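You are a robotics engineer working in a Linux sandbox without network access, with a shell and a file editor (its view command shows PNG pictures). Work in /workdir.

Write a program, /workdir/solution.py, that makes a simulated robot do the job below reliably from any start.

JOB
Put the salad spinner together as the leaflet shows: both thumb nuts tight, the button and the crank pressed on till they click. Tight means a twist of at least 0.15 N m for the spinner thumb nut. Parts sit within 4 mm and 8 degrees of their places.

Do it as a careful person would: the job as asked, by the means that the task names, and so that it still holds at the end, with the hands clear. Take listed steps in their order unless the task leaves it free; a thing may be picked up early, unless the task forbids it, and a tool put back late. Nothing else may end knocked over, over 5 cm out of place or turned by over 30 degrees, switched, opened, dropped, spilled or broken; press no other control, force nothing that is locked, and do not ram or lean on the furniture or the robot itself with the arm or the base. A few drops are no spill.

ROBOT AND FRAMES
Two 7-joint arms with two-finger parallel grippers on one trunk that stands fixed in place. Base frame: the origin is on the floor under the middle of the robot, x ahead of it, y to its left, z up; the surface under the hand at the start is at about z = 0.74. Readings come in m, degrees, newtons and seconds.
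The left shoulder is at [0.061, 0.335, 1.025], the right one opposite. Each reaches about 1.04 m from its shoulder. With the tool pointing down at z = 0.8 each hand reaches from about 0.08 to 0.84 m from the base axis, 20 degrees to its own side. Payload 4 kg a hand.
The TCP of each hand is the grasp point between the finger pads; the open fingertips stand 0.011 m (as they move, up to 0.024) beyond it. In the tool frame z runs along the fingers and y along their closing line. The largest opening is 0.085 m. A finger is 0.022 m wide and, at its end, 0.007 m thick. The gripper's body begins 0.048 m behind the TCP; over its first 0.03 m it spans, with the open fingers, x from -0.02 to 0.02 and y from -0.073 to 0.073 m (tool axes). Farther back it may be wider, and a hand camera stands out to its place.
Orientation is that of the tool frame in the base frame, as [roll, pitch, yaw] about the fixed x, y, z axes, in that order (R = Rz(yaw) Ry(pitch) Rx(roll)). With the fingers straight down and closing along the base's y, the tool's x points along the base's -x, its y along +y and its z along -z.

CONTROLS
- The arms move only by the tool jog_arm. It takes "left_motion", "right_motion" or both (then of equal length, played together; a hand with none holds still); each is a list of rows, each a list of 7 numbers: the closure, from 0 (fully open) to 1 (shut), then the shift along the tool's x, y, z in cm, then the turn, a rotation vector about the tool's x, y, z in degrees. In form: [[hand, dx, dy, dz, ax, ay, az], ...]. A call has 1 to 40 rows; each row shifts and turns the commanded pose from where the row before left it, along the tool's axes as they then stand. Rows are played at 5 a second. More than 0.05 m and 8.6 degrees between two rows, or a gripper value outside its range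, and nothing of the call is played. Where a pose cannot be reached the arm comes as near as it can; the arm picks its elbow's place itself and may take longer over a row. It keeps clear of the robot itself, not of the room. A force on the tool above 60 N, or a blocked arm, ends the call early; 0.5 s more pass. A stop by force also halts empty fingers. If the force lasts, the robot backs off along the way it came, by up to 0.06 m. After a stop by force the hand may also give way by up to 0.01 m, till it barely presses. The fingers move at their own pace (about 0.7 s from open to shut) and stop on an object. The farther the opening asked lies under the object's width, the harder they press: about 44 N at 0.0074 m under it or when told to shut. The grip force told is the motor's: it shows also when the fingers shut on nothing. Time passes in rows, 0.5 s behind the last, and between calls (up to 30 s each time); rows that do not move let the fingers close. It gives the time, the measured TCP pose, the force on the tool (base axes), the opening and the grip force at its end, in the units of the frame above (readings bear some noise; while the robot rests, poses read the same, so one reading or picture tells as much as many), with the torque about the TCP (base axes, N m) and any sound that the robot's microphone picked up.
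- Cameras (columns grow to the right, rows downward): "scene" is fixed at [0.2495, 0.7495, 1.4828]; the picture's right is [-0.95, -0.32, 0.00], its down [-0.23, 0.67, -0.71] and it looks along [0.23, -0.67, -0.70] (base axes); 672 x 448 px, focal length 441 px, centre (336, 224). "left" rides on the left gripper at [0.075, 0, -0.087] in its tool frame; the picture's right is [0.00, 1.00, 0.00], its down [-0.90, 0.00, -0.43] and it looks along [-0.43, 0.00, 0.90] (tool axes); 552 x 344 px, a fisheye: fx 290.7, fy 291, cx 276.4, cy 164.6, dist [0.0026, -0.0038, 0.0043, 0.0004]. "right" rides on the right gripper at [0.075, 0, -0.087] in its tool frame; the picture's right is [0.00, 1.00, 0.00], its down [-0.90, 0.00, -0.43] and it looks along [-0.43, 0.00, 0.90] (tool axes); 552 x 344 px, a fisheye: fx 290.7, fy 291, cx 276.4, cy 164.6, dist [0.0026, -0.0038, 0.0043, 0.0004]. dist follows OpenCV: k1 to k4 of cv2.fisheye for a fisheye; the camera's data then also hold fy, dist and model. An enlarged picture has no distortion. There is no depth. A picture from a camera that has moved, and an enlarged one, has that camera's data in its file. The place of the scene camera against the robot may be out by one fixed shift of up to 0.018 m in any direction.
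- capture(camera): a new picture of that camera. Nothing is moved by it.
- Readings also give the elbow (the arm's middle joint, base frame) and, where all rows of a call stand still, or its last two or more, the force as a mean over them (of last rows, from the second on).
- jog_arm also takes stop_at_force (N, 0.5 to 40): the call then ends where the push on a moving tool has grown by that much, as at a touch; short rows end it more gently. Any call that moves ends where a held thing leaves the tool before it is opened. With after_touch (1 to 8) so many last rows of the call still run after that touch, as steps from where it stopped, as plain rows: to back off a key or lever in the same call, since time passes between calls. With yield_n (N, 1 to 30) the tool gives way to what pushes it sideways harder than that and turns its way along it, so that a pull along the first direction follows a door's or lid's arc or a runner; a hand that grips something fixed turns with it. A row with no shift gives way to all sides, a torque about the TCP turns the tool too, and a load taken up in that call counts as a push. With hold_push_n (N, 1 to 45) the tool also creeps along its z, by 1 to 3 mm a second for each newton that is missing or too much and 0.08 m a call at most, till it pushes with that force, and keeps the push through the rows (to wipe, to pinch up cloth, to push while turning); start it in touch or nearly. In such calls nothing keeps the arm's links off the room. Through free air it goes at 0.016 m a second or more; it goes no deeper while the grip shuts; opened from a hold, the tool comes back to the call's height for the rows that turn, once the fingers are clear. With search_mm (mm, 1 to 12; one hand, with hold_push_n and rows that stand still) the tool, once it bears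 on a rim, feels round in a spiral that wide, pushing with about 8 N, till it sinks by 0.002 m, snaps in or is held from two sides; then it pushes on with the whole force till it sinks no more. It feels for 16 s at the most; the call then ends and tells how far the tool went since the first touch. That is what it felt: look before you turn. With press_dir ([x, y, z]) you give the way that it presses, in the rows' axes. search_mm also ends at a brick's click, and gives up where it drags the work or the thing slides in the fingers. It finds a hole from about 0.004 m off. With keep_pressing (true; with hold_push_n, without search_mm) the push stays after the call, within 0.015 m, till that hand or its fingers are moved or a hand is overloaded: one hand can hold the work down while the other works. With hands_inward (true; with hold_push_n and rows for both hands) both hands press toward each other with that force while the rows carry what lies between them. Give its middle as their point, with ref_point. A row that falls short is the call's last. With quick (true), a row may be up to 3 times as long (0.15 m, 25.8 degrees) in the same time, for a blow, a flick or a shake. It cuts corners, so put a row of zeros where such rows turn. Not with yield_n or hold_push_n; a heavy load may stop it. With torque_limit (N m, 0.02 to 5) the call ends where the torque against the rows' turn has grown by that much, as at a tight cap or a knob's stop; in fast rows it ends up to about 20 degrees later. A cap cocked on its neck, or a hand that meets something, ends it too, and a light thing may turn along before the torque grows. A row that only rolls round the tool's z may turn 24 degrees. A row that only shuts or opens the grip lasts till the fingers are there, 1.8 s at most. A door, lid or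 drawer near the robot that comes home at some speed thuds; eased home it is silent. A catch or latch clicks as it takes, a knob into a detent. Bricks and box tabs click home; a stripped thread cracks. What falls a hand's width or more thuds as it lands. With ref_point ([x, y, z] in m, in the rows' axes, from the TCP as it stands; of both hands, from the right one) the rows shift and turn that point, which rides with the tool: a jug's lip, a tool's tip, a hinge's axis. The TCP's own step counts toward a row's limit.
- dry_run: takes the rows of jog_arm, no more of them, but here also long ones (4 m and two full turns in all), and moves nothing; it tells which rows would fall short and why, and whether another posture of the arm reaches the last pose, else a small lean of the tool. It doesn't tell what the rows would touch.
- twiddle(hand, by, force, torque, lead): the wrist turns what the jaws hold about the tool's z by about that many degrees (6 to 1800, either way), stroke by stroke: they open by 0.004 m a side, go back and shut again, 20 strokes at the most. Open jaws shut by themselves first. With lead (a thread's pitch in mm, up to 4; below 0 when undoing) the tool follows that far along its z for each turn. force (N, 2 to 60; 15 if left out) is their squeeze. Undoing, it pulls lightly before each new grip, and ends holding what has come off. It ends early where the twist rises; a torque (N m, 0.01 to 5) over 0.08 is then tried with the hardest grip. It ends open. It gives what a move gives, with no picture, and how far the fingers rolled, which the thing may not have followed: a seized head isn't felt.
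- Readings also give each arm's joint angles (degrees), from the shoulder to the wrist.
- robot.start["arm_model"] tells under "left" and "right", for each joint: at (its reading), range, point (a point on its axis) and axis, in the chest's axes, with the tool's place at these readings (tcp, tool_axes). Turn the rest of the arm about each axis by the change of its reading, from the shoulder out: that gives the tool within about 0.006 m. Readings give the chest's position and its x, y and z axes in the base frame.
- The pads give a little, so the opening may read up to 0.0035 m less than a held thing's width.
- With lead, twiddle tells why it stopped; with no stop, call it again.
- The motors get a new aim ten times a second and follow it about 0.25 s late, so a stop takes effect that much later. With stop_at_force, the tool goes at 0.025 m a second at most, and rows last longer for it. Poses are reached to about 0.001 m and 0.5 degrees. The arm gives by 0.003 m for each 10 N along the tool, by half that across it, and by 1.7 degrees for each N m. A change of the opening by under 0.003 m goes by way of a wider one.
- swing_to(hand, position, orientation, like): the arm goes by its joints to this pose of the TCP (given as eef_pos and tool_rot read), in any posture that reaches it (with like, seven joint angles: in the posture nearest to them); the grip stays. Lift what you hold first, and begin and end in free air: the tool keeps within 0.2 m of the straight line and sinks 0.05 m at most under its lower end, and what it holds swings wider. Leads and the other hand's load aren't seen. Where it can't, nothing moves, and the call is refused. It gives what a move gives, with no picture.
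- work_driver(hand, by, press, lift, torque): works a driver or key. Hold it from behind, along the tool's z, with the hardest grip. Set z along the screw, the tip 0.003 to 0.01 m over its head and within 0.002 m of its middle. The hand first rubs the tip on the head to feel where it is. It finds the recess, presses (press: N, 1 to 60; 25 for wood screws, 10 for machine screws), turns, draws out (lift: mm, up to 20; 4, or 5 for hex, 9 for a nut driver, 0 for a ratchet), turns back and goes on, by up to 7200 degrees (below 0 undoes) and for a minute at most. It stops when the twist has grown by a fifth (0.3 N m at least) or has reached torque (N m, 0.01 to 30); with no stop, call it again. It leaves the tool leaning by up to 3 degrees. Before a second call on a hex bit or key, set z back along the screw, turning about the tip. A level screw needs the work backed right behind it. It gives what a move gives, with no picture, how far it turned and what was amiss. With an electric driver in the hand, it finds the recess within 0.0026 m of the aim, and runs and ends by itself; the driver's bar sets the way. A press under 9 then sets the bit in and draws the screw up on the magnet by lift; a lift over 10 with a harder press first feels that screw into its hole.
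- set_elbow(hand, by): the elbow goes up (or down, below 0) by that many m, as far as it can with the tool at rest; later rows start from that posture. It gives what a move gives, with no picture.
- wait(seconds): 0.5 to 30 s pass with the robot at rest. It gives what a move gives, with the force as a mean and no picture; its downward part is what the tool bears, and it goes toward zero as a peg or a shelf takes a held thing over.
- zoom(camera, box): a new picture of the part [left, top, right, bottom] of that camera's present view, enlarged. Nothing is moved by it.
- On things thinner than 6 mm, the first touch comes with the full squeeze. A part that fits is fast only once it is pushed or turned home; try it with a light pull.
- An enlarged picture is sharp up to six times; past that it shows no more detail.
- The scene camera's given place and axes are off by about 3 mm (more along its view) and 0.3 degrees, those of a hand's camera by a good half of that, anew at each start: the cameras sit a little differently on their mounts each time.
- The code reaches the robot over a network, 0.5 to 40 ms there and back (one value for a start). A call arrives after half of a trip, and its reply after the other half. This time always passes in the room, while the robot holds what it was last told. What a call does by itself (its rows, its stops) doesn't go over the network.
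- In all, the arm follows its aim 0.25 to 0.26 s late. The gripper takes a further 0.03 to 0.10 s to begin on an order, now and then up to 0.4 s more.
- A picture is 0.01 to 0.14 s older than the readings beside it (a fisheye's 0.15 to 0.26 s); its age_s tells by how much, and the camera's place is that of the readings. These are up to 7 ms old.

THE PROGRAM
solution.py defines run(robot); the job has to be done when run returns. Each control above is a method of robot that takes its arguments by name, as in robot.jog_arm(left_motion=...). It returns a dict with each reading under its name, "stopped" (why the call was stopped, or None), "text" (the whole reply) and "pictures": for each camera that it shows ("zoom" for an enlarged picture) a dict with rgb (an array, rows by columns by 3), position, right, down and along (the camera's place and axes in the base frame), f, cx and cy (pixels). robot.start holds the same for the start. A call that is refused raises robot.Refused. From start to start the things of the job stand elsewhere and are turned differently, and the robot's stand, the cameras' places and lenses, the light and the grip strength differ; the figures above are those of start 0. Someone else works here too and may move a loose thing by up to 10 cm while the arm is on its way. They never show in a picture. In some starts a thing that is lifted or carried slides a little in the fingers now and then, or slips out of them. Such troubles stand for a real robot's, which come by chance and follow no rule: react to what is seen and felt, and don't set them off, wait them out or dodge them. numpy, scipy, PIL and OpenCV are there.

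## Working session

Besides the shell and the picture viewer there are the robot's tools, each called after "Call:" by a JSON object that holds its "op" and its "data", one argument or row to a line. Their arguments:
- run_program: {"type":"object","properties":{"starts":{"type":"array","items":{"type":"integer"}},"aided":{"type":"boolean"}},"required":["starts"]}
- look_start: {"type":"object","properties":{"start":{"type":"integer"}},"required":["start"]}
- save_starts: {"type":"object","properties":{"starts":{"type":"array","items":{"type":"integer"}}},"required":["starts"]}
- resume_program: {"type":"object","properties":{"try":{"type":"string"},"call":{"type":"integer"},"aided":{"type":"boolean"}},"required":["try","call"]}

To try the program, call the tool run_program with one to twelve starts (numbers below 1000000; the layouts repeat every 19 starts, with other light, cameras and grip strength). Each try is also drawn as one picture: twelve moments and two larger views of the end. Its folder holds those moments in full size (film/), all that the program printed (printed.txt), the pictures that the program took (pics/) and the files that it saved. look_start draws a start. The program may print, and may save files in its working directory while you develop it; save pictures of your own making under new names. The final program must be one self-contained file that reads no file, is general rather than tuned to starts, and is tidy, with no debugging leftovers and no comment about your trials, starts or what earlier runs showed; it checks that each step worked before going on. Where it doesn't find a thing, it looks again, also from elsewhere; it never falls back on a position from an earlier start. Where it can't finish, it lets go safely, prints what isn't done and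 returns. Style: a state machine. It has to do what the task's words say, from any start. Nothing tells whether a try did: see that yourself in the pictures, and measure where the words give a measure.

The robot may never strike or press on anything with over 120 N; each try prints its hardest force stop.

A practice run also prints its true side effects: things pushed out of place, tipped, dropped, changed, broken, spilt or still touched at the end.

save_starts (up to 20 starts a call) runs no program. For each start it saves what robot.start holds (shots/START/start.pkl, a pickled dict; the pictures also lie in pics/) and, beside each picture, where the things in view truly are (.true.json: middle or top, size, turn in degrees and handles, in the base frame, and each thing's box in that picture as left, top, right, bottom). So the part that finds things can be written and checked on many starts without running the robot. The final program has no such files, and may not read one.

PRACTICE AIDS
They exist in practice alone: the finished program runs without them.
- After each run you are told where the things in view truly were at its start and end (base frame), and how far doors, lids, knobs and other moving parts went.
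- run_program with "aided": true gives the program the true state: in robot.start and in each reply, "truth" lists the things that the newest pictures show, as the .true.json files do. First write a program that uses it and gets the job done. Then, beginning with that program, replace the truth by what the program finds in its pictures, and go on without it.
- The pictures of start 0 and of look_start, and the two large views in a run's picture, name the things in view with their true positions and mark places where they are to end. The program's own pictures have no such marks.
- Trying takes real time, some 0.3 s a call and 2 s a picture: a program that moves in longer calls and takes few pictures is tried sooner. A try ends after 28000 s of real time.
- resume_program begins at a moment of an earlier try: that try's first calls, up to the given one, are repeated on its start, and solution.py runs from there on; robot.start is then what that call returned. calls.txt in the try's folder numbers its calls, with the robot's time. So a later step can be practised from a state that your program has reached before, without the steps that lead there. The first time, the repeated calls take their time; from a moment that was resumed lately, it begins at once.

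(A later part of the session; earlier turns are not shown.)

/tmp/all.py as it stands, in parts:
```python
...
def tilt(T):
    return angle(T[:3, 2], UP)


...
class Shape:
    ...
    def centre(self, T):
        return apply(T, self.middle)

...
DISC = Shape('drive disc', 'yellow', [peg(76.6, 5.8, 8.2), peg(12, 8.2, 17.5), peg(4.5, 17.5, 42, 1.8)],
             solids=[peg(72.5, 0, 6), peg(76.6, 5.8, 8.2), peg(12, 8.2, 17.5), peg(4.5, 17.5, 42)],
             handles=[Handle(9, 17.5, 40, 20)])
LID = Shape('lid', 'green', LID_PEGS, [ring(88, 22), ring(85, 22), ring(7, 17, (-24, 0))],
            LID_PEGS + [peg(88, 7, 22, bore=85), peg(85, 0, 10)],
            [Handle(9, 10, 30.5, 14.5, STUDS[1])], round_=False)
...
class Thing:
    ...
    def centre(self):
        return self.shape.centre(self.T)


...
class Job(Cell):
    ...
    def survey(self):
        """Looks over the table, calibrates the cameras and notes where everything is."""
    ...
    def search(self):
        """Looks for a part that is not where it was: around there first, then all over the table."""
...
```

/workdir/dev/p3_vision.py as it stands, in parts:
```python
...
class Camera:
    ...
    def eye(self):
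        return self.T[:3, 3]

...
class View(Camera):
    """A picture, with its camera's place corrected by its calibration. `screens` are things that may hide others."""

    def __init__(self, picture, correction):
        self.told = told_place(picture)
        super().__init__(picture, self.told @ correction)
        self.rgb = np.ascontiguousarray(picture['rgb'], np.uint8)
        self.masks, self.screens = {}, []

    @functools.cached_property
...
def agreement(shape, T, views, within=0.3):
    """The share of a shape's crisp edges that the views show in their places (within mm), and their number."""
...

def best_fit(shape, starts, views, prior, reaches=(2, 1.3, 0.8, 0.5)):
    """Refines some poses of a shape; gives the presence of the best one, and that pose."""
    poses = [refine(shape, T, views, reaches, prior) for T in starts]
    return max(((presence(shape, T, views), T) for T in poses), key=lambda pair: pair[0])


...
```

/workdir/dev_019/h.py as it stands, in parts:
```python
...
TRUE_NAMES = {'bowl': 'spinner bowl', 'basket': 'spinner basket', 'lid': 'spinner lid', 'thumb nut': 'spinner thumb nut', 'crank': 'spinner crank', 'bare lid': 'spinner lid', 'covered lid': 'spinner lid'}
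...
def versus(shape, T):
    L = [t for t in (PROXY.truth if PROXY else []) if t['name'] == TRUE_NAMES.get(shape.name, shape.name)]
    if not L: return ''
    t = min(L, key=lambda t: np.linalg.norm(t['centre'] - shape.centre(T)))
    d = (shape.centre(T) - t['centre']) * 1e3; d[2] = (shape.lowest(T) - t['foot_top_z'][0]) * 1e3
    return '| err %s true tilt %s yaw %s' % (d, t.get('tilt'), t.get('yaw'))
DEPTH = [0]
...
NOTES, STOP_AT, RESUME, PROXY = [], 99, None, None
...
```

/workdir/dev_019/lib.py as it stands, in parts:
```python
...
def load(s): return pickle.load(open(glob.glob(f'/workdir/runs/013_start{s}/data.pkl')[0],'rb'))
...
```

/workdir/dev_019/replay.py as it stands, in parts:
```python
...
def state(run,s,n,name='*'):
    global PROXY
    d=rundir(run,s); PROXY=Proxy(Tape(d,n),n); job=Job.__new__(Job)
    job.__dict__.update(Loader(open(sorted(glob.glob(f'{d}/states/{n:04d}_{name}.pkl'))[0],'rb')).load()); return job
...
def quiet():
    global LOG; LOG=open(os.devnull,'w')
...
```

```bash
cd /workdir/runs; for s in 3 5 6 7 8 12 13 16 18; do echo "$s $(grep calibration 019_start$s/log.txt | sed -E 's/array//g; s/ +/ /g; s/calibration//' | tr '\n' ' ')"; done; grep -B1 "gauge_held" 019_start*/log.txt 01[58]_start*/log.txt | grep -v "basket\|^--" | sed -E 's/ +/ /g; s/best_fit//; s/log.txt//; s/true tilt/tt/' | cut -c1-140; cd ../dev; ./sg 019_start6 '== 9 thumb nut find' '== 9 thumb nut put_down' | cut -c1-150
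```

```text
3   (([-0.5, -0.4, 1.8]), ([ 0.8, 0.3, -0.3]))   (([ 0.9, 0.6, -2. ]), ([0.3, 1.2, 0.1])) 
5   (([-0.7, 0.6, 1. ]), ([-1.4, -0.4, -0.9]))   (([-0.9, 0.6, -3.5]), ([ 0.4, -1.2, 0. ])) 
6   (([-0.8, -0.4, 4.7]), ([-0.4, -0.2, -0.4]))   (([-1.3, 0.5, -0.1]), ([ 0.2, -1.3, -0.5])) 
7   (([ 0.1, -0.6, 0.9]), ([0.6, 0.6, 1. ]))   (([ 0.1, -0.5, -2. ]), ([ 1.7, -0.1, 0.6])) 
8   (([-0.3, 0. , 0.6]), ([-0.5, -0.7, 0.3]))   (([-0. , -0.4, 0.3]), ([ 0.6, -0.1, 0.2])) 
12   (([-0.3, 0.1, 2.1]), ([-0.4, 0.4, 0.7]))   (([ 0.1, -0.1, 0.2]), ([0.5, 0.3, 0.1])) 
13   (([ 0.1, -0.7, 8.5]), ([-0.7, -0.6, 1.2]))   (([-0.1, -0.1, -1.9]), ([ 0.9, -0.2, 0.3])) 
16   (([ 0.3, -2.1, 2.6]), ([2.5, 1.1, 0.3]))   (([-0.4, -0.2, -3.1]), ([ 1.2, -0.4, 0. ])) 
18   (([-0. , -0.9, 1.3]), ([ 1.6, 0.4, -1. ]))   (([ 0.3, 0.6, -2.2]), ([-0.6, 0.7, -0.3])) 
019_start12/- [fit_held] q0.00 lid c[430.7 -31.3 892.5] foot869.5 tilt0.5 yaw-91.0 | err [2.7 0.7 5.7] tt 5 yaw -87.0
019_start12/: [gauge_held] q0.41 lid c[429.9 -31.3 889.6] foot866.9 tilt9.5 yaw-91.6 | err [ 1.9 0.7 -10.1] tt 5 yaw -87.0
019_start12/- [fit_held] q0.59 red pinion c[428.6 -31.2 885.3] foot876.6 tilt0.5 yaw-24.8 | err [-0.4 0.8 -0.5] tt 2 yaw 148.0
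019_start12/: [gauge_held] q0.87 red pinion c[427.1 -28.3 882.3] foot873.7 tilt2.1 yaw-26.1 | err [-1.9 3.7 -3.7] tt 2 yaw 148.0
019_start12/- [fit_held] q0.34 crank c[409.4 -84.1 921.3] foot898.0 tilt0.8 yaw-175.3 | err [-1.6 -0.1 -2.2] tt 1 yaw -86.0
019_start12/: [gauge_held] q0.49 crank c[409.5 -83.9 923.5] foot901.2 tilt2.2 yaw-173.5 | err [-1.5 0.1 0.8] tt 1 yaw -86.0
019_start16/- [fit_held] q0.47 crank c[ 463.5 -121.8 922.1] foot899.0 tilt0.4 yaw-179.0 | err [-1.5 -0.8 -0.1] tt 1 yaw -91.0
019_start16/: [gauge_held] q0.70 crank c[ 462. -121.6 921.9] foot898.7 tilt1.1 yaw179.2 | err [-3. -0.6 -0.5] tt 1 yaw -91.0
019_start6/- [fit_held] q0.42 thumb nut c[512.7 27.8 903.6] foot896.6 tilt1.4 yaw161.3 | err [-0.3 -0.2 1.5] tt 1 yaw 149.0
019_start6/: [gauge_held] q0.89 thumb nut c[511.5 25.8 902.4] foot895.4 tilt1.4 yaw163.1 | err [-1.5 -2.2 0.3] tt 1 yaw 149.0
019_start7/- [fit_held] q0.33 thumb nut c[421.5 -71.6 903.2] foot896.2 tilt0.8 yaw-31.4 | err [-0.5 0.4 -0.8] tt 1 yaw -19.0
019_start7/: [gauge_held] q0.85 thumb nut c[422.5 -71.5 906.6] foot899.6 tilt1.0 yaw-31.2 | err [0.5 0.5 2.5] tt 1 yaw -19.0
015_start0/- #112 zoom l box=[229, 161, 321, 253]
015_start0/: [gauge_held] q0.49 pivot bush c[381.7 -74.1 783.3] foot775.3 tilt2.3 yaw-119.7 | err [-0.3 -0.1 0. ] tt 0 yaw -36.0
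015_start0/: [gauge_held] q0.79 pivot bush c[380.7 -73.8 783.1] foot775.1 tilt0.2 yaw-120.0 | err [-1.3 0.2 0.1] tt 0 yaw -36.0
015_start0/- #115 zoom l box=[228, 167, 320, 259]
015_start0/: [gauge_held] q0.79 pivot bush c[382.9 -75. 781.6] foot773.6 tilt0.3 yaw-120.3 | err [-1.1 0. -0.4] tt 0 yaw -36.0
015_start0/: [gauge_held] q0.80 pivot bush c[382.8 -75. 781.2] foot773.2 tilt0.4 yaw-120.5 | err [-1.2 0. -0.9] tt 0 yaw -36.0
015_start0/- #123 zoom l box=[228, 167, 320, 259]
015_start0/: [gauge_held] q0.79 pivot bush c[382.8 -75.3 780.9] foot772.9 tilt0.4 yaw-119.8 | err [-1.2 0.7 -1.1] tt 0 yaw -35.0
015_start0/: [gauge_held] q0.79 pivot bush c[382.8 -75.3 781. ] foot773.0 tilt0.5 yaw-119.7 | err [-1.2 0.7 -1.1] tt 0 yaw -35.0
015_start0/- #157 zoom l box=[104, 2, 446, 344]
015_start0/- #160 zoom l box=[104, 2, 446, 344]
015_start0/- #167 zoom l box=[104, 2, 446, 344]
015_start0/- #170 zoom l box=[104, 2, 446, 344]
015_start0/- #202 zoom l box=[104, 2, 446, 344]
015_start0/: [gauge_held] q0.87 drive disc c[380.7 -71.8 864.2] foot843.2 tilt0.6 yaw-17.4 | err [-1.3 0.2 -0.5] tt 1 yaw -8.0
015_start0/: [gauge_held] q0.88 drive disc c[380.6 -71.8 864.3] foot843.3 tilt0.6 yaw-17.3 | err [-1.4 0.2 -0.5] tt 1 yaw -8.0
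015_start0/- #243 zoom r box=[107, 2, 449, 344]
015_start0/: [gauge_held] q0.87 lid c[384. -72.5 895. ] foot872.1 tilt2.5 yaw-84.7 | err [1. 0.5 2.4] tt 3 yaw -84.0
015_start0/: [gauge_held] q0.88 lid c[384. -72.5 895.1] foot872.1 tilt2.5 yaw-83.9 | err [1. 0.5 2.3] tt 3 yaw -84.0
015_start0/- #300 zoom r box=[232, 147, 324, 239]
015_start0/: [gauge_held] q0.88 red pinion c[384. -71.7 888.7] foot880.0 tilt0.4 yaw-25.3 | err [ 1. 0.3 -0.1] tt 2 yaw 7.0
015_start0/: [gauge_held] q0.89 red pinion c[383.8 -71.4 888.3] foot879.7 tilt0.8 yaw-24.6 | err [ 0.8 0.6 -0.5] tt 2 yaw 7.0
015_start0/- #334 zoom r box=[229, 146, 327, 244]
015_start0/: [gauge_held] q0.90 blue idler gear c[384.5 -94.4 886.2] foot877.5 tilt1.2 yaw114.7 | err [-0.5 -0.4 -0.7] tt 2 yaw 177.0
015_start0/: [gauge_held] q0.91 blue idler gear c[384.8 -93.7 887.1] foot878.4 tilt2.4 yaw114.8 | err [-0.2 0.3 -0.1] tt 2 yaw 177.0
015_start0/- #342 zoom r box=[228, 146, 326, 244]
015_start0/: [gauge_held] q0.92 blue idler gear c[384.2 -94.1 886. ] foot877.3 tilt0.7 yaw114.7 | err [-0.8 -0.1 -0.8] tt 1 yaw 176.0
015_start0/: [gauge_held] q0.92 blue idler gear c[384.4 -93.8 886.4] foot877.8 tilt1.4 yaw114.4 | err [-0.6 0.2 -0.5] tt 1 yaw 176.0
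015_start0/- #390 zoom r box=[186, 114, 370, 298]
015_start0/: [gauge_held] q0.68 orange crank gear c[ 388.1 -126.1 897.8] foot877.8 tilt0.6 yaw65.2 | err [ 0.1 -0.1 1.6] tt 2 yaw -83.0
015_start0/: [gauge_held] q0.79 orange crank gear c[ 385.5 -127.5 894.3] foot874.3 tilt5.1 yaw65.5 | err [-2.5 -1.5 -3.4] tt 2 yaw -83.0
015_start0/- #393 zoom r box=[188, 117, 364, 293]
015_start0/: [gauge_held] q0.78 orange crank gear c[ 388.4 -125.6 898.1] foot878.1 tilt0.2 yaw64.7 | err [-2.6 -1.6 -1. ] tt 3 yaw -83.0
015_start0/: [gauge_held] q0.79 orange crank gear c[ 389.1 -125. 898.9] foot878.9 tilt0.8 yaw64.4 | err [-1.9 -1. -0.4] tt 3 yaw -83.0
015_start0/- #401 zoom r box=[188, 117, 364, 293]
015_start0/: [gauge_held] q0.77 orange crank gear c[ 388.2 -126. 896.9] foot876.9 tilt0.3 yaw64.7 | err [-2.8 -1. -1.2] tt 3 yaw -83.0
015_start0/: [gauge_held] q0.79 orange crank gear c[ 389.3 -125.2 898.3] foot878.3 tilt1.2 yaw63.9 | err [-1.7 -0.2 -0.1] tt 3 yaw -83.0
015_start0/- #427 zoom r box=[188, 118, 364, 294]
015_start0/: [gauge_held] q0.76 orange crank gear c[ 388.5 -127.1 897.3] foot877.3 tilt0.6 yaw64.7 | err [-2.5 -1.1 -1. ] tt 4 yaw -83.0
015_start0/: [gauge_held] q0.78 orange crank gear c[ 389.3 -126.5 898.2] foot878.2 tilt2.1 yaw64.6 | err [-1.7 -0.5 -0.5] tt 4 yaw -83.0
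015_start0/- #477 zoom r box=[217, 145, 339, 267]
015_start0/: [gauge_held] q0.77 brake plunger c[381.8 -47.8 885.2] foot867.2 tilt0.2 yaw97.0 | err [-0.2 0.2 1.2] tt 1 yaw -40.0
015_start0/: [gauge_held] q0.81 brake plunger c[381.3 -49.3 882.9] foot864.9 tilt1.3 yaw96.7 | err [-0.7 -1.3 -1.2] tt 1 yaw -40.0
015_start0/- #485 zoom r box=[217, 146, 339, 268]
015_start0/: [gauge_held] q0.79 brake plunger c[381.5 -48. 886.2] foot868.2 tilt0.2 yaw96.9 | err [0.5 1. 1.1] tt 1 yaw -40.0
015_start0/: [gauge_held] q0.81 brake plunger c[380.3 -50.5 881.9] foot863.9 tilt2.5 yaw96.8 | err [-0.7 -1.5 -3.3] tt 1 yaw -40.0
015_start0/- #518 zoom r box=[107, 2, 449, 344]
015_start0/: [gauge_held] q0.89 gear cover c[385.7 -77.6 892.3] foot880.8 tilt0.1 yaw-83.5 | err [0.7 0.4 0.8] tt 0 yaw -84.0
015_start0/: [gauge_held] q0.90 gear cover c[385.7 -77.7 892.3] foot880.8 tilt0.2 yaw-83.5 | err [0.7 0.3 0.7] tt 0 yaw -84.0
015_start2/- #72 zoom l box=[227, 164, 319, 256]
015_start2/: [gauge_held] q0.75 pivot bush c[500.8 131.1 780.7] foot772.7 tilt0.5 yaw-99.8 | err [-1.2 0.1 -0.4] tt 1 yaw -78.0
015_start2/: [gauge_held] q0.79 pivot bush c[500.9 131.5 781.6] foot773.6 tilt0.7 yaw-100.0 | err [-1.1 0.5 0.5] tt 1 yaw -78.0
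015_start2/- #106 zoom l box=[102, 2, 444, 344]
015_start2/- #109 zoom l box=[102, 2, 444, 344]
015_start2/- #116 zoom l box=[102, 2, 444, 344]
015_start2/- #119 zoom l box=[102, 2, 444, 344]
015_start2/- #170 zoom l box=[102, 2, 444, 344]
015_start2/: [gauge_held] q0.83 drive disc c[500.5 133.7 864.1] foot843.1 tilt0.2 yaw-20.1 | err [-0.5 0.7 -0.1] tt 0 yaw -112.0
015_start2/: [gauge_held] q0.84 drive disc c[500.5 133.8 864.1] foot843.1 tilt0.2 yaw-20.3 | err [-0.5 0.8 -0.1] tt 0 yaw -112.0
015_start2/- #210 zoom r box=[107, 2, 449, 344]
015_start2/: [gauge_held] q0.87 lid c[501.9 136. 894.7] foot871.7 tilt0.2 yaw-90.8 | err [-0.1 -0. 0.3] tt 0 yaw -91.0
015_start2/: [gauge_held] q0.87 lid c[501.9 136. 894.7] foot871.7 tilt0.3 yaw-90.7 | err [-0.1 0. 0.2] tt 0 yaw -91.0
015_start2/- #242 zoom r box=[232, 159, 324, 251]
015_start2/: [gauge_held] q0.91 red pinion c[503.2 135.7 887.2] foot878.6 tilt0.1 yaw-130.9 | err [ 0.2 0.7 -0.5] tt 1 yaw 132.0
015_start2/: [gauge_held] q0.92 red pinion c[503. 136.1 886.6] foot878.0 tilt0.2 yaw-130.5 | err [-0. 1.1 -1.1] tt 1 yaw 132.0
015_start2/- #275 zoom r box=[230, 144, 326, 240]
015_start2/: [gauge_held] q0.89 blue idler gear c[503.8 112.2 885.5] foot876.9 tilt0.7 yaw69.2 | err [-0.2 -0.8 -1.3] tt 0 yaw -118.0
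015_start2/: [gauge_held] q0.91 blue idler gear c[503.2 111. 883.8] foot875.1 tilt0.5 yaw69.5 | err [-0.8 -2. -3. ] tt 0 yaw -118.0
015_start2/- #308 zoom r box=[188, 114, 368, 294]
015_start2/: [gauge_held] q0.63 orange crank gear c[501.1 79.6 896.2] foot876.2 tilt0.3 yaw-20.5 | err [-0.9 -0.4 0.1] tt 0 yaw -89.0
015_start2/: [gauge_held] q0.79 orange crank gear c[498.7 77.2 890.7] foot870.7 tilt2.7 yaw-20.4 | err [-3.3 -2.8 -6.3] tt 0 yaw -89.0
015_start2/- #311 zoom r box=[193, 118, 365, 290]
015_start2/: [gauge_held] q0.77 orange crank gear c[500.9 80.5 896.6] foot876.6 tilt0.2 yaw-20.9 | err [-3.1 -3.5 -4.5] tt 2 yaw -89.0
015_start2/: [gauge_held] q0.78 orange crank gear c[499.8 79.7 894.4] foot874.4 tilt1.9 yaw-21.0 | err [-4.2 -4.3 -7.3] tt 2 yaw -89.0
015_start2/- #319 zoom r box=[194, 119, 364, 289]
015_start2/: [gauge_held] q0.78 orange crank gear c[501.8 80.9 897.6] foot877.6 tilt0.0 yaw-20.9 | err [-3.2 -3.1 -4.4] tt 2 yaw -89.0
015_start2/: [gauge_held] q0.79 orange crank gear c[501.8 80.9 897.6] foot877.6 tilt0.1 yaw-21.0 | err [-3.2 -3.1 -4.4] tt 2 yaw -89.0
015_start2/- #367 zoom r box=[218, 147, 338, 267]
015_start2/: [gauge_held] q0.68 brake plunger c[503.1 159.2 887.2] foot869.2 tilt1.3 yaw129.8 | err [ 0.1 -0.8 -0.9] tt 1 yaw -80.0
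015_start2/: [gauge_held] q0.77 brake plunger c[503. 158. 884.5] foot866.5 tilt2.3 yaw129.5 | err [ 0. -2. -3.7] tt 1 yaw -80.0
015_start2/- #375 zoom r box=[219, 147, 339, 267]
015_start2/: [gauge_held] q0.74 brake plunger c[503. 157.9 886.3] foot868.3 tilt0.5 yaw129.3 | err [ 0. -1.1 -0.8] tt 0 yaw -80.0
015_start2/: [gauge_held] q0.76 brake plunger c[503.6 159.2 889.1] foot871.1 tilt1.5 yaw128.9 | err [0.6 0.2 1.9] tt 0 yaw -80.0
015_start2/- #407 zoom r box=[107, 2, 449, 344]
015_start2/: [gauge_held] q0.82 gear cover c[504.4 129.4 892.5] foot881.0 tilt0.1 yaw-90.6 | err [0.4 0.4 0.9] tt 0 yaw -91.0
015_start2/: [gauge_held] q0.87 gear cover c[504.4 128.6 892.1] foot880.6 tilt0.2 yaw-90.6 | err [ 0.4 -0.4 0.4] tt 0 yaw -91.0
015_start2/- #446 zoom l box=[227, 166, 319, 258]
015_start2/: [gauge_held] q0.81 thumb nut c[502.4 193. 902.7] foot895.7 tilt0.5 yaw-61.0 | err [-0.6 1. 0.6] tt 2 yaw 83.0
015_start2/: [gauge_held] q0.83 thumb nut c[501.7 193.5 901.6] foot894.6 tilt0.5 yaw-62.3 | err [-1.3 1.5 -0.4] tt 2 yaw 83.0
015_start2/- #692 zoom l box=[227, 165, 319, 257]
015_start2/: [gauge_held] q0.70 thumb nut c[515.2 124.2 903.3] foot896.3 tilt0.8 yaw139.3 | err [1.2 0.2 0.3] tt 1 yaw -4.0
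015_start2/: [gauge_held] q0.77 thumb nut c[510.9 124.4 900.6] foot893.6 tilt1.3 yaw140.5 | err [-3.1 0.4 -2.4] tt 1 yaw -4.0
015_start2/- #700 zoom l box=[226, 166, 318, 258]
015_start2/: [gauge_held] q0.73 thumb nut c[515.4 124.1 902.9] foot895.9 tilt0.2 yaw140.1 | err [ 1.4 0.1 -0.1] tt 0 yaw -4.0
015_start2/: [gauge_held] q0.76 thumb nut c[511.3 124.1 900.5] foot893.5 tilt1.8 yaw141.0 | err [-2.7 0.1 -2.6] tt 0 yaw -4.0
015_start2/- #981 zoom l box=[227, 165, 319, 257]
015_start2/: [gauge_held] q0.81 brake button c[498.5 161.8 902.7] foot895.7 tilt1.1 yaw-72.8 | err [-1.5 0.8 -1.5] tt 1 yaw -30.0
015_start2/: [gauge_held] q0.83 brake button c[498.5 161.7 902.8] foot895.8 tilt1.2 yaw-73.2 | err [-1.5 0.7 -1.4] tt 1 yaw -30.0
015_start2/- #1086 zoom r box=[96, 10, 402, 316]
015_start2/: [gauge_held] q0.85 crank c[475. 84.6 924.1] foot901.1 tilt0.2 yaw177.6 | err [ 1. -0.4 1.1] tt 1 yaw -92.0
015_start2/: [gauge_held] q0.86 crank c[475. 84.6 924.2] foot901.3 tilt0.2 yaw177.7 | err [ 1. -0.4 1.3] tt 1 yaw -92.0
015_start3/- #94 zoom l box=[227, 164, 319, 256]
015_start3/: [gauge_held] q0.87 pivot bush c[543.5 26.6 782.7] foot774.7 tilt1.0 yaw-31.2 | err [-0.5 -0.4 -0.4] tt 1 yaw 98.0
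015_start3/: [gauge_held] q0.88 pivot bush c[543.3 26.6 782.5] foot774.5 tilt1.1 yaw-30.8 | err [-0.7 -0.4 -0.6] tt 1 yaw 98.0
015_start3/- #160 zoom l box=[102, 2, 444, 344]
015_start3/- #163 zoom l box=[102, 2, 444, 344]
015_start3/- #170 zoom l box=[102, 2, 444, 344]
015_start3/- #173 zoom l box=[102, 2, 444, 344]
015_start3/- #198 zoom l box=[102, 2, 444, 344]
015_start3/- #201 zoom l box=[102, 2, 444, 344]
015_start3/- #234 zoom l box=[102, 2, 444, 344]
015_start3/: [gauge_held] q0.83 drive disc c[535.6 32.4 866.3] foot845.3 tilt0.4 yaw-23.3 | err [-0.4 -0.6 0.8] tt 0 yaw -111.0
015_start3/: [gauge_held] q0.85 drive disc c[535.4 32.3 866.4] foot845.4 tilt0.3 yaw-23.2 | err [-0.6 -0.7 1. ] tt 0 yaw -111.0
015_start3/- #274 zoom r box=[105, 2, 447, 344]
015_start3/: [gauge_held] q0.50 lid c[536.8 31.4 892.7] foot869.7 tilt0.5 yaw-92.7 | err [-0.2 0.4 5. ] tt 4 yaw -91.0
015_start3/: [gauge_held] q0.89 lid c[536.1 31.7 891.6] foot868.7 tilt3.9 yaw-91.0 | err [-0.9 0.7 -1.1] tt 4 yaw -91.0
015_start3/- #277 zoom r box=[105, 2, 447, 344]
015_start3/: [gauge_held] q0.88 lid c[537.1 32.3 893.5] foot870.5 tilt0.1 yaw-93.4 | err [-0.9 1.3 -1.7] tt 0 yaw -94.0
015_start3/: [gauge_held] q0.88 lid c[537.1 32.3 893.5] foot870.5 tilt0.1 yaw-93.3 | err [-0.9 1.3 -1.7] tt 0 yaw -94.0
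015_start3/- #330 zoom r box=[230, 147, 322, 239]
015_start3/: [gauge_held] q0.89 red pinion c[536.9 31.9 886.9] foot878.2 tilt1.8 yaw-64.3 | err [-0.1 1.9 -2.1] tt 3 yaw -169.0
015_start3/: [gauge_held] q0.91 red pinion c[536.6 32.8 886. ] foot877.4 tilt2.8 yaw-64.7 | err [-0.4 2.8 -3.1] tt 3 yaw -169.0
015_start3/- #363 zoom r box=[227, 145, 325, 243]
015_start3/: [gauge_held] q0.89 blue idler gear c[535.4 8.1 882.7] foot874.0 tilt0.6 yaw6.5 | err [-0.6 -0.9 -2.1] tt 1 yaw 145.0
015_start3/: [gauge_held] q0.90 blue idler gear c[534.8 7.4 881.5] foot872.9 tilt0.2 yaw6.8 | err [-1.2 -1.6 -3.2] tt 1 yaw 145.0
015_start3/- #398 zoom r box=[184, 112, 368, 296]
015_start3/: [gauge_held] q0.60 orange crank gear c[533.1 -24.2 894.8] foot874.8 tilt1.2 yaw45.8 | err [-0.9 -0.2 -0.6] tt 1 yaw -133.0
015_start3/: [gauge_held] q0.78 orange crank gear c[529.8 -26.1 888.3] foot868.3 tilt3.1 yaw45.3 | err [-4.2 -2.1 -7.8] tt 1 yaw -133.0
015_start3/- #401 zoom r box=[188, 117, 362, 291]
015_start3/: [gauge_held] q0.80 orange crank gear c[533.1 -23.3 896. ] foot876.0 tilt0.3 yaw46.1 | err [-3.9 -2.3 -5.1] tt 3 yaw -133.0
015_start3/: [gauge_held] q0.80 orange crank gear c[533.2 -23.2 896.1] foot876.1 tilt0.3 yaw46.5 | err [-3.8 -2.2 -5. ] tt 3 yaw -133.0
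015_start3/- #409 zoom r box=[188, 117, 362, 291]
015_start3/: [gauge_held] q0.81 orange crank gear c[532.2 -23.2 894.7] foot874.7 tilt0.2 yaw46.3 | err [-3.8 -2.2 -6.4] tt 3 yaw -132.0
015_start3/: [gauge_held] q0.80 orange crank gear c[532.6 -23. 895.3] foot875.3 tilt0.1 yaw46.7 | err [-3.4 -2. -5.8] tt 3 yaw -132.0
015_start7/- #80 zoom l box=[227, 168, 319, 260]
015_start7/: [gauge_held] q0.86 pivot bush c[ 425.8 -127.2 782.7] foot774.7 tilt0.5 yaw10.4 | err [-0.2 1.8 -1.3] tt 1 yaw -173.0
015_start7/: [gauge_held] q0.87 pivot bush c[ 426. -127.3 783.1] foot775.1 tilt0.6 yaw9.9 | err [-0. 1.7 -1. ] tt 1 yaw -173.0
015_start7/- #88 zoom l box=[226, 170, 318, 262]
015_start7/: [gauge_held] q0.85 pivot bush c[ 425.3 -128.8 783.2] foot775.2 tilt0.1 yaw10.3 | err [-0.7 1.2 -0.8] tt 0 yaw -173.0
015_start7/: [gauge_held] q0.86 pivot bush c[ 425.5 -129. 783.6] foot775.6 tilt0.2 yaw10.0 | err [-0.5 1. -0.4] tt 0 yaw -173.0
015_start7/- #128 zoom l box=[102, 2, 444, 344]
015_start7/- #160 zoom l box=[102, 2, 444, 344]
015_start7/: [gauge_held] q0.86 drive disc c[ 426.1 -129.1 864.6] foot843.6 tilt0.3 yaw-9.2 | err [0.1 0.9 1.2] tt 0 yaw -98.0
015_start7/: [gauge_held] q0.87 drive disc c[ 426.1 -129. 864.7] foot843.7 tilt0.5 yaw-9.2 | err [0.1 1. 1.1] tt 0 yaw -98.0
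015_start7/- #200 zoom r box=[105, 2, 447, 344]
015_start7/: [gauge_held] q0.89 lid c[ 422.7 -132.3 893.5] foot870.5 tilt0.3 yaw-89.5 | err [-1.3 -0.3 -2. ] tt 0 yaw -89.0
015_start7/: [gauge_held] q0.89 lid c[ 422.7 -132.4 893.5] foot870.5 tilt0.3 yaw-89.5 | err [-1.3 -0.4 -2. ] tt 0 yaw -89.0
015_start7/- #253 zoom r box=[230, 157, 322, 249]
015_start7/: [gauge_held] q0.90 red pinion c[ 423.4 -130.5 886.2] foot877.6 tilt0.4 yaw-68.4 | err [-0.6 1.5 -3.5] tt 1 yaw 168.0
015_start7/: [gauge_held] q0.91 red pinion c[ 423.2 -130.3 886. ] foot877.3 tilt1.0 yaw-69.0 | err [-0.8 1.7 -3.9] tt 1 yaw 168.0
015_start7/- #303 zoom r box=[227, 145, 325, 243]
015_start7/: [gauge_held] q0.87 blue idler gear c[ 424.6 -154.2 881.9] foot873.2 tilt0.3 yaw161.4 | err [-0.4 -1.2 -1.8] tt 2 yaw -72.0
015_start7/: [gauge_held] q0.89 blue idler gear c[ 424. -155.2 880.3] foot871.7 tilt1.3 yaw161.9 | err [-1. -2.2 -3.6] tt 2 yaw -72.0
015_start7/- #336 zoom r box=[184, 110, 368, 294]
015_start7/: [gauge_held] q0.72 orange crank gear c[ 423.7 -187.9 894.3] foot874.3 tilt0.2 yaw51.7 | err [-3.3 -0.9 -1.7] tt 0 yaw 91.0
015_start7/: [gauge_held] q0.78 orange crank gear c[ 420.3 -189.3 889.9] foot870.0 tilt4.7 yaw51.6 | err [-6.7 -2.3 -7.6] tt 0 yaw 91.0
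015_start7/- #344 zoom r box=[186, 112, 368, 294]
015_start7/: [gauge_held] q0.69 orange crank gear c[ 424.3 -187.3 894.1] foot874.1 tilt0.5 yaw51.7 | err [-2.7 -1.3 -2.1] tt 1 yaw 91.0
015_start7/: [gauge_held] q0.78 orange crank gear c[ 421.1 -188.7 889.6] foot869.7 tilt4.9 yaw51.8 | err [-5.9 -2.7 -8. ] tt 1 yaw 91.0
== 9 thumb nut find call 717
 measure[examine] q0.63 thumb nut c[618.4 98. 752.] foot747.0 tilt44.4 yaw-9.6 | err [-0.6 -1. 5.5] tt 45 yaw -16.0
 measure[examine] q0.39 pivot bush c[617.7 97.6 764.5] foot758.3 tilt38.6 yaw-3.6 | err [103.7 124.6 9.3] tt 0 yaw 130.0
 measure[examine] q0.00 thumb nut c[581. 92.6 746.5] foot746.0 tilt85.3 yaw-66.2 | err [-38. -6.4 -1.] tt 45 yaw -16.0
 measure[examine] q0.00 pivot bush c[580. 92.5 746.6] foot746.0 tilt85.3 yaw-66.2 | err [66. 119.5 -6.] tt 0 yaw 130.0
 plan_fitting ('w', 0.025, 'gap', 0.039, 'tcp', ([0. , 12.1, 29.5]), 'lean 30', 'slant 15') 2.5s
== 9 thumb nut take call 725
728 l jog_13 s7 [619.7 84.4 809.7] yaw-100.4 [14.9 2.4] gap39.4/0N 
 [take] q0.79 thumb nut c[618.4 97.9 752.4] foot747.4 tilt44.4 yaw-8.0 | err [-0.6 -1.1 6.] tt 45 yaw -16.0
733 l jog_1 [620.9 89.9 777.1] yaw-98.9 [14.8 4.4] gap24.8/21N 
 [fit_held] q0.89 thumb nut c[618.5 98.2 752.2] foot747.2 tilt44.8 yaw-6.8 | err [-0.5 -0.8 5.7] tt 45 yaw -16.0
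== 9 thumb nut carry call 736
== 9 thumb nut fit call 741
 [fit_held] q0.42 thumb nut c[512.7 27.8 903.6] foot896.6 tilt1.4 yaw161.3 | err [-0.3 -0.2 1.5] tt 1 yaw 149.0
 [gauge_held] q0.89 thumb nut c[511.5 25.8 902.4] foot895.4 tilt1.4 yaw163.1 | err [-1.5 -2.2 0.3] tt 1 yaw 149.0
744 l jog_19 s7 [512.8 25. 927.5] yaw134.5 [20. 20.9] gap24.8/21N left hand out of reach, approached as far as the arm can: row 9 (row 9: joint 6
 TROUBLE 9 fit the left arm was stopped on its way
== 9 thumb nut recover call 744
== 9 thumb nut put_down call 744
```

```bash
cd /workdir/dev; cat > /tmp/c1.py <<'E'
quiet()
CAL={}
for s in (3,5,6,7,8,12,13,16,18):
    job=state(19,s,0,'survey'); got=[]; orig=calibration
    def calibration(shape,T,views,orig=orig):
        got.append((job.arm.side,shape.name,T,[ (dict(rgb=v.rgb,f=v.f[0],fy=v.f[1],cx=v.c[0]+.5,cy=v.c[1]+.5,position=v.told[:3,3],right=v.told[:3,0],down=v.told[:3,1],along=v.told[:3,2]),v.blind) for v in views],[t for t in PROXY.truth if t['name']==TRUE_NAMES.get(shape.name,shape.name)]))
        if len(got)==2: raise StopIteration
        return orig(shape,T,views)
    try: job.survey()
    except StopIteration: pass
    calibration=orig; CAL[s]=got
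pickle.dump(CAL,open('/tmp/cal19.pkl','wb'))
E
./py /tmp/c1.py; cat > /tmp/c2.py <<'E'
quiet()
CAL=pickle.load(open('/tmp/cal19.pkl','rb'))
def mk(L):
    out=[]
    for p,b in L:
        v=View(p,np.eye(4)); v.blind=b; out.append(v)
    return out
st=[]; spy('adjust_mount',st)
for s,got in CAL.items():
    for side,name,T,L,tr in got:
        sh=LID if name=='lid' else DISC; st.clear(); V=mk(L); c=calibration(sh,T,V)
        print(s,side[0],name[:4],'true foot',tr[0]['foot_top_z'][0],tr[0]['tilt'],'|',*['z%.1f t%.1f c%s'%(r[0][2,3]*1e3,tilt(r[0]),r[1][:3,3]*1e3) for a,r in st[1:]],'err',(sh.centre(st[-1][1][0])-tr[0]['centre'])[:2]*1e3,'agr',[round(float(agreement(sh,st[-1][1][0],[v],.5)[0]),2) for v in V])
E
./py /tmp/c2.py; python3 - <<'E'
import re,glob,numpy as np,collections
for s in (3,5,6,7,8,12,13,16,18):
    E=collections.defaultdict(list); side='l'
    for l in open(f'/workdir/runs/019_start{s}/log.txt'):
        m=re.match(r'\s+#\d+ zoom (\w)',l)
        if m: side=m[1]
        m=re.search(r'measure\[examine\] q([\d.]+) (.*?) c\[.*err \[(.*?)\] true tilt (\d+)',l)
        if m and float(m[1])>.6 and m[4]=='0':
            e=np.array(m[3].split(),float)
            if abs(e).max()<6: E[side].append((m[2].split()[-1][:4],e))
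    print(s,*[k+' '+str(np.median([e for _,e in v],0).round(1))+' z:'+' '.join('%s%.1f'%(n,e[2]) for n,e in v) for k,v in sorted(E.items())],sep=' | ')
E
```

```text
3 | l [-0.7  0.   0.6] z:bush-0.3 bask-0.3 disc1.2 nut1.6 nut1.5 butt0.0 | r [-0.6 -0.2 -1.6] z:lid-1.8 pini-1.5 gear-1.9 gear-0.3 plun-0.8 cove-2.3
5 | l [-0.6 -0.2  0.2] z:bush0.4 bask-0.3 disc0.1 nut1.5 nut0.0 butt0.3 | r [0.5 0.4 0.3] z:lid0.0 lid-0.1 pini-0.0 gear0.3 gear0.7 gear0.3 plun0.8
6 | l [-0.2 -1.   1. ] z:nut1.5 nut1.2 bush-0.7 disc0.4 nut1.1 nut0.1 butt1.0 | r [0.4 0.4 0.2] z:lid0.3 pini-0.2 plun0.1 cove0.2
7 | l [-0.1  1.2  0.6] z:bush0.0 bask-0.6 disc0.7 plun0.5 nut1.1 nut1.1 butt0.6 butt0.8 | r [-0.7 -0.1 -1.2] z:lid-2.1 pini-1.0 gear-1.2 gear-0.5 cove-2.5
8 | l [ 1.4 -1.1  0.4] z:bush0.8 bask-0.3 disc0.4 nut1.0 butt0.3 | r [0.7 0.2 0.2] z:lid-0.3 pini-0.1 gear-0.2 gear0.2 gear0.5 plun0.7 cove0.2 nut0.4
12 | l [0.  0.  0.2] z:bush0.4 bush-0.6 bask-0.9 disc0.4 gear-0.4 nut0.3 nut0.3 butt0.1 | r [ 0.   0.3 -2.4] z:pini-0.8 gear-2.7 gear-3.5 plun-1.6 cove-2.4
13 | l [ 1.1 -0.6  0.4] z:bush0.6 bask-0.5 disc0.4 nut1.1 nut0.4 butt0.5 | r [0.  0.1 0.1] z:lid0.2 pini-0.5 gear0.0 gear-0.0 plun0.2 cove0.2
16 | l [ 1.2 -1.1  0.6] z:nut0.6 nut0.9 bush-0.2 disc0.4 nut0.8 nut1.3 butt0.2 | r [-1.3  0.  -1.7] z:lid-2.5 gear-0.1 gear-2.5 plun-0.7 cove-1.7
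18 | l [0.1 1.1 0.4] z:bush0.7 butt0.7 disc0.1 nut-0.5 nut0.3 butt0.6 | r [-0.6 -0.6 -2.4] z:lid-2.8 pini-3.0 gear-2.5 gear-2.4 gear-2.4 gear-1.9 gear-0.2 plun-2.8 plun-0.9 cove-3.3Traceback (most recent call last):
  File "/tmp/c1.py", line 1, in <module>
    quiet()
    ^^^^^
NameError: name 'quiet' is not defined. Did you mean: 'quit'?
Traceback (most recent call last):
  File "/tmp/c2.py", line 1, in <module>
    quiet()
    ^^^^^
NameError: name 'quiet' is not defined. Did you mean: 'quit'?
```

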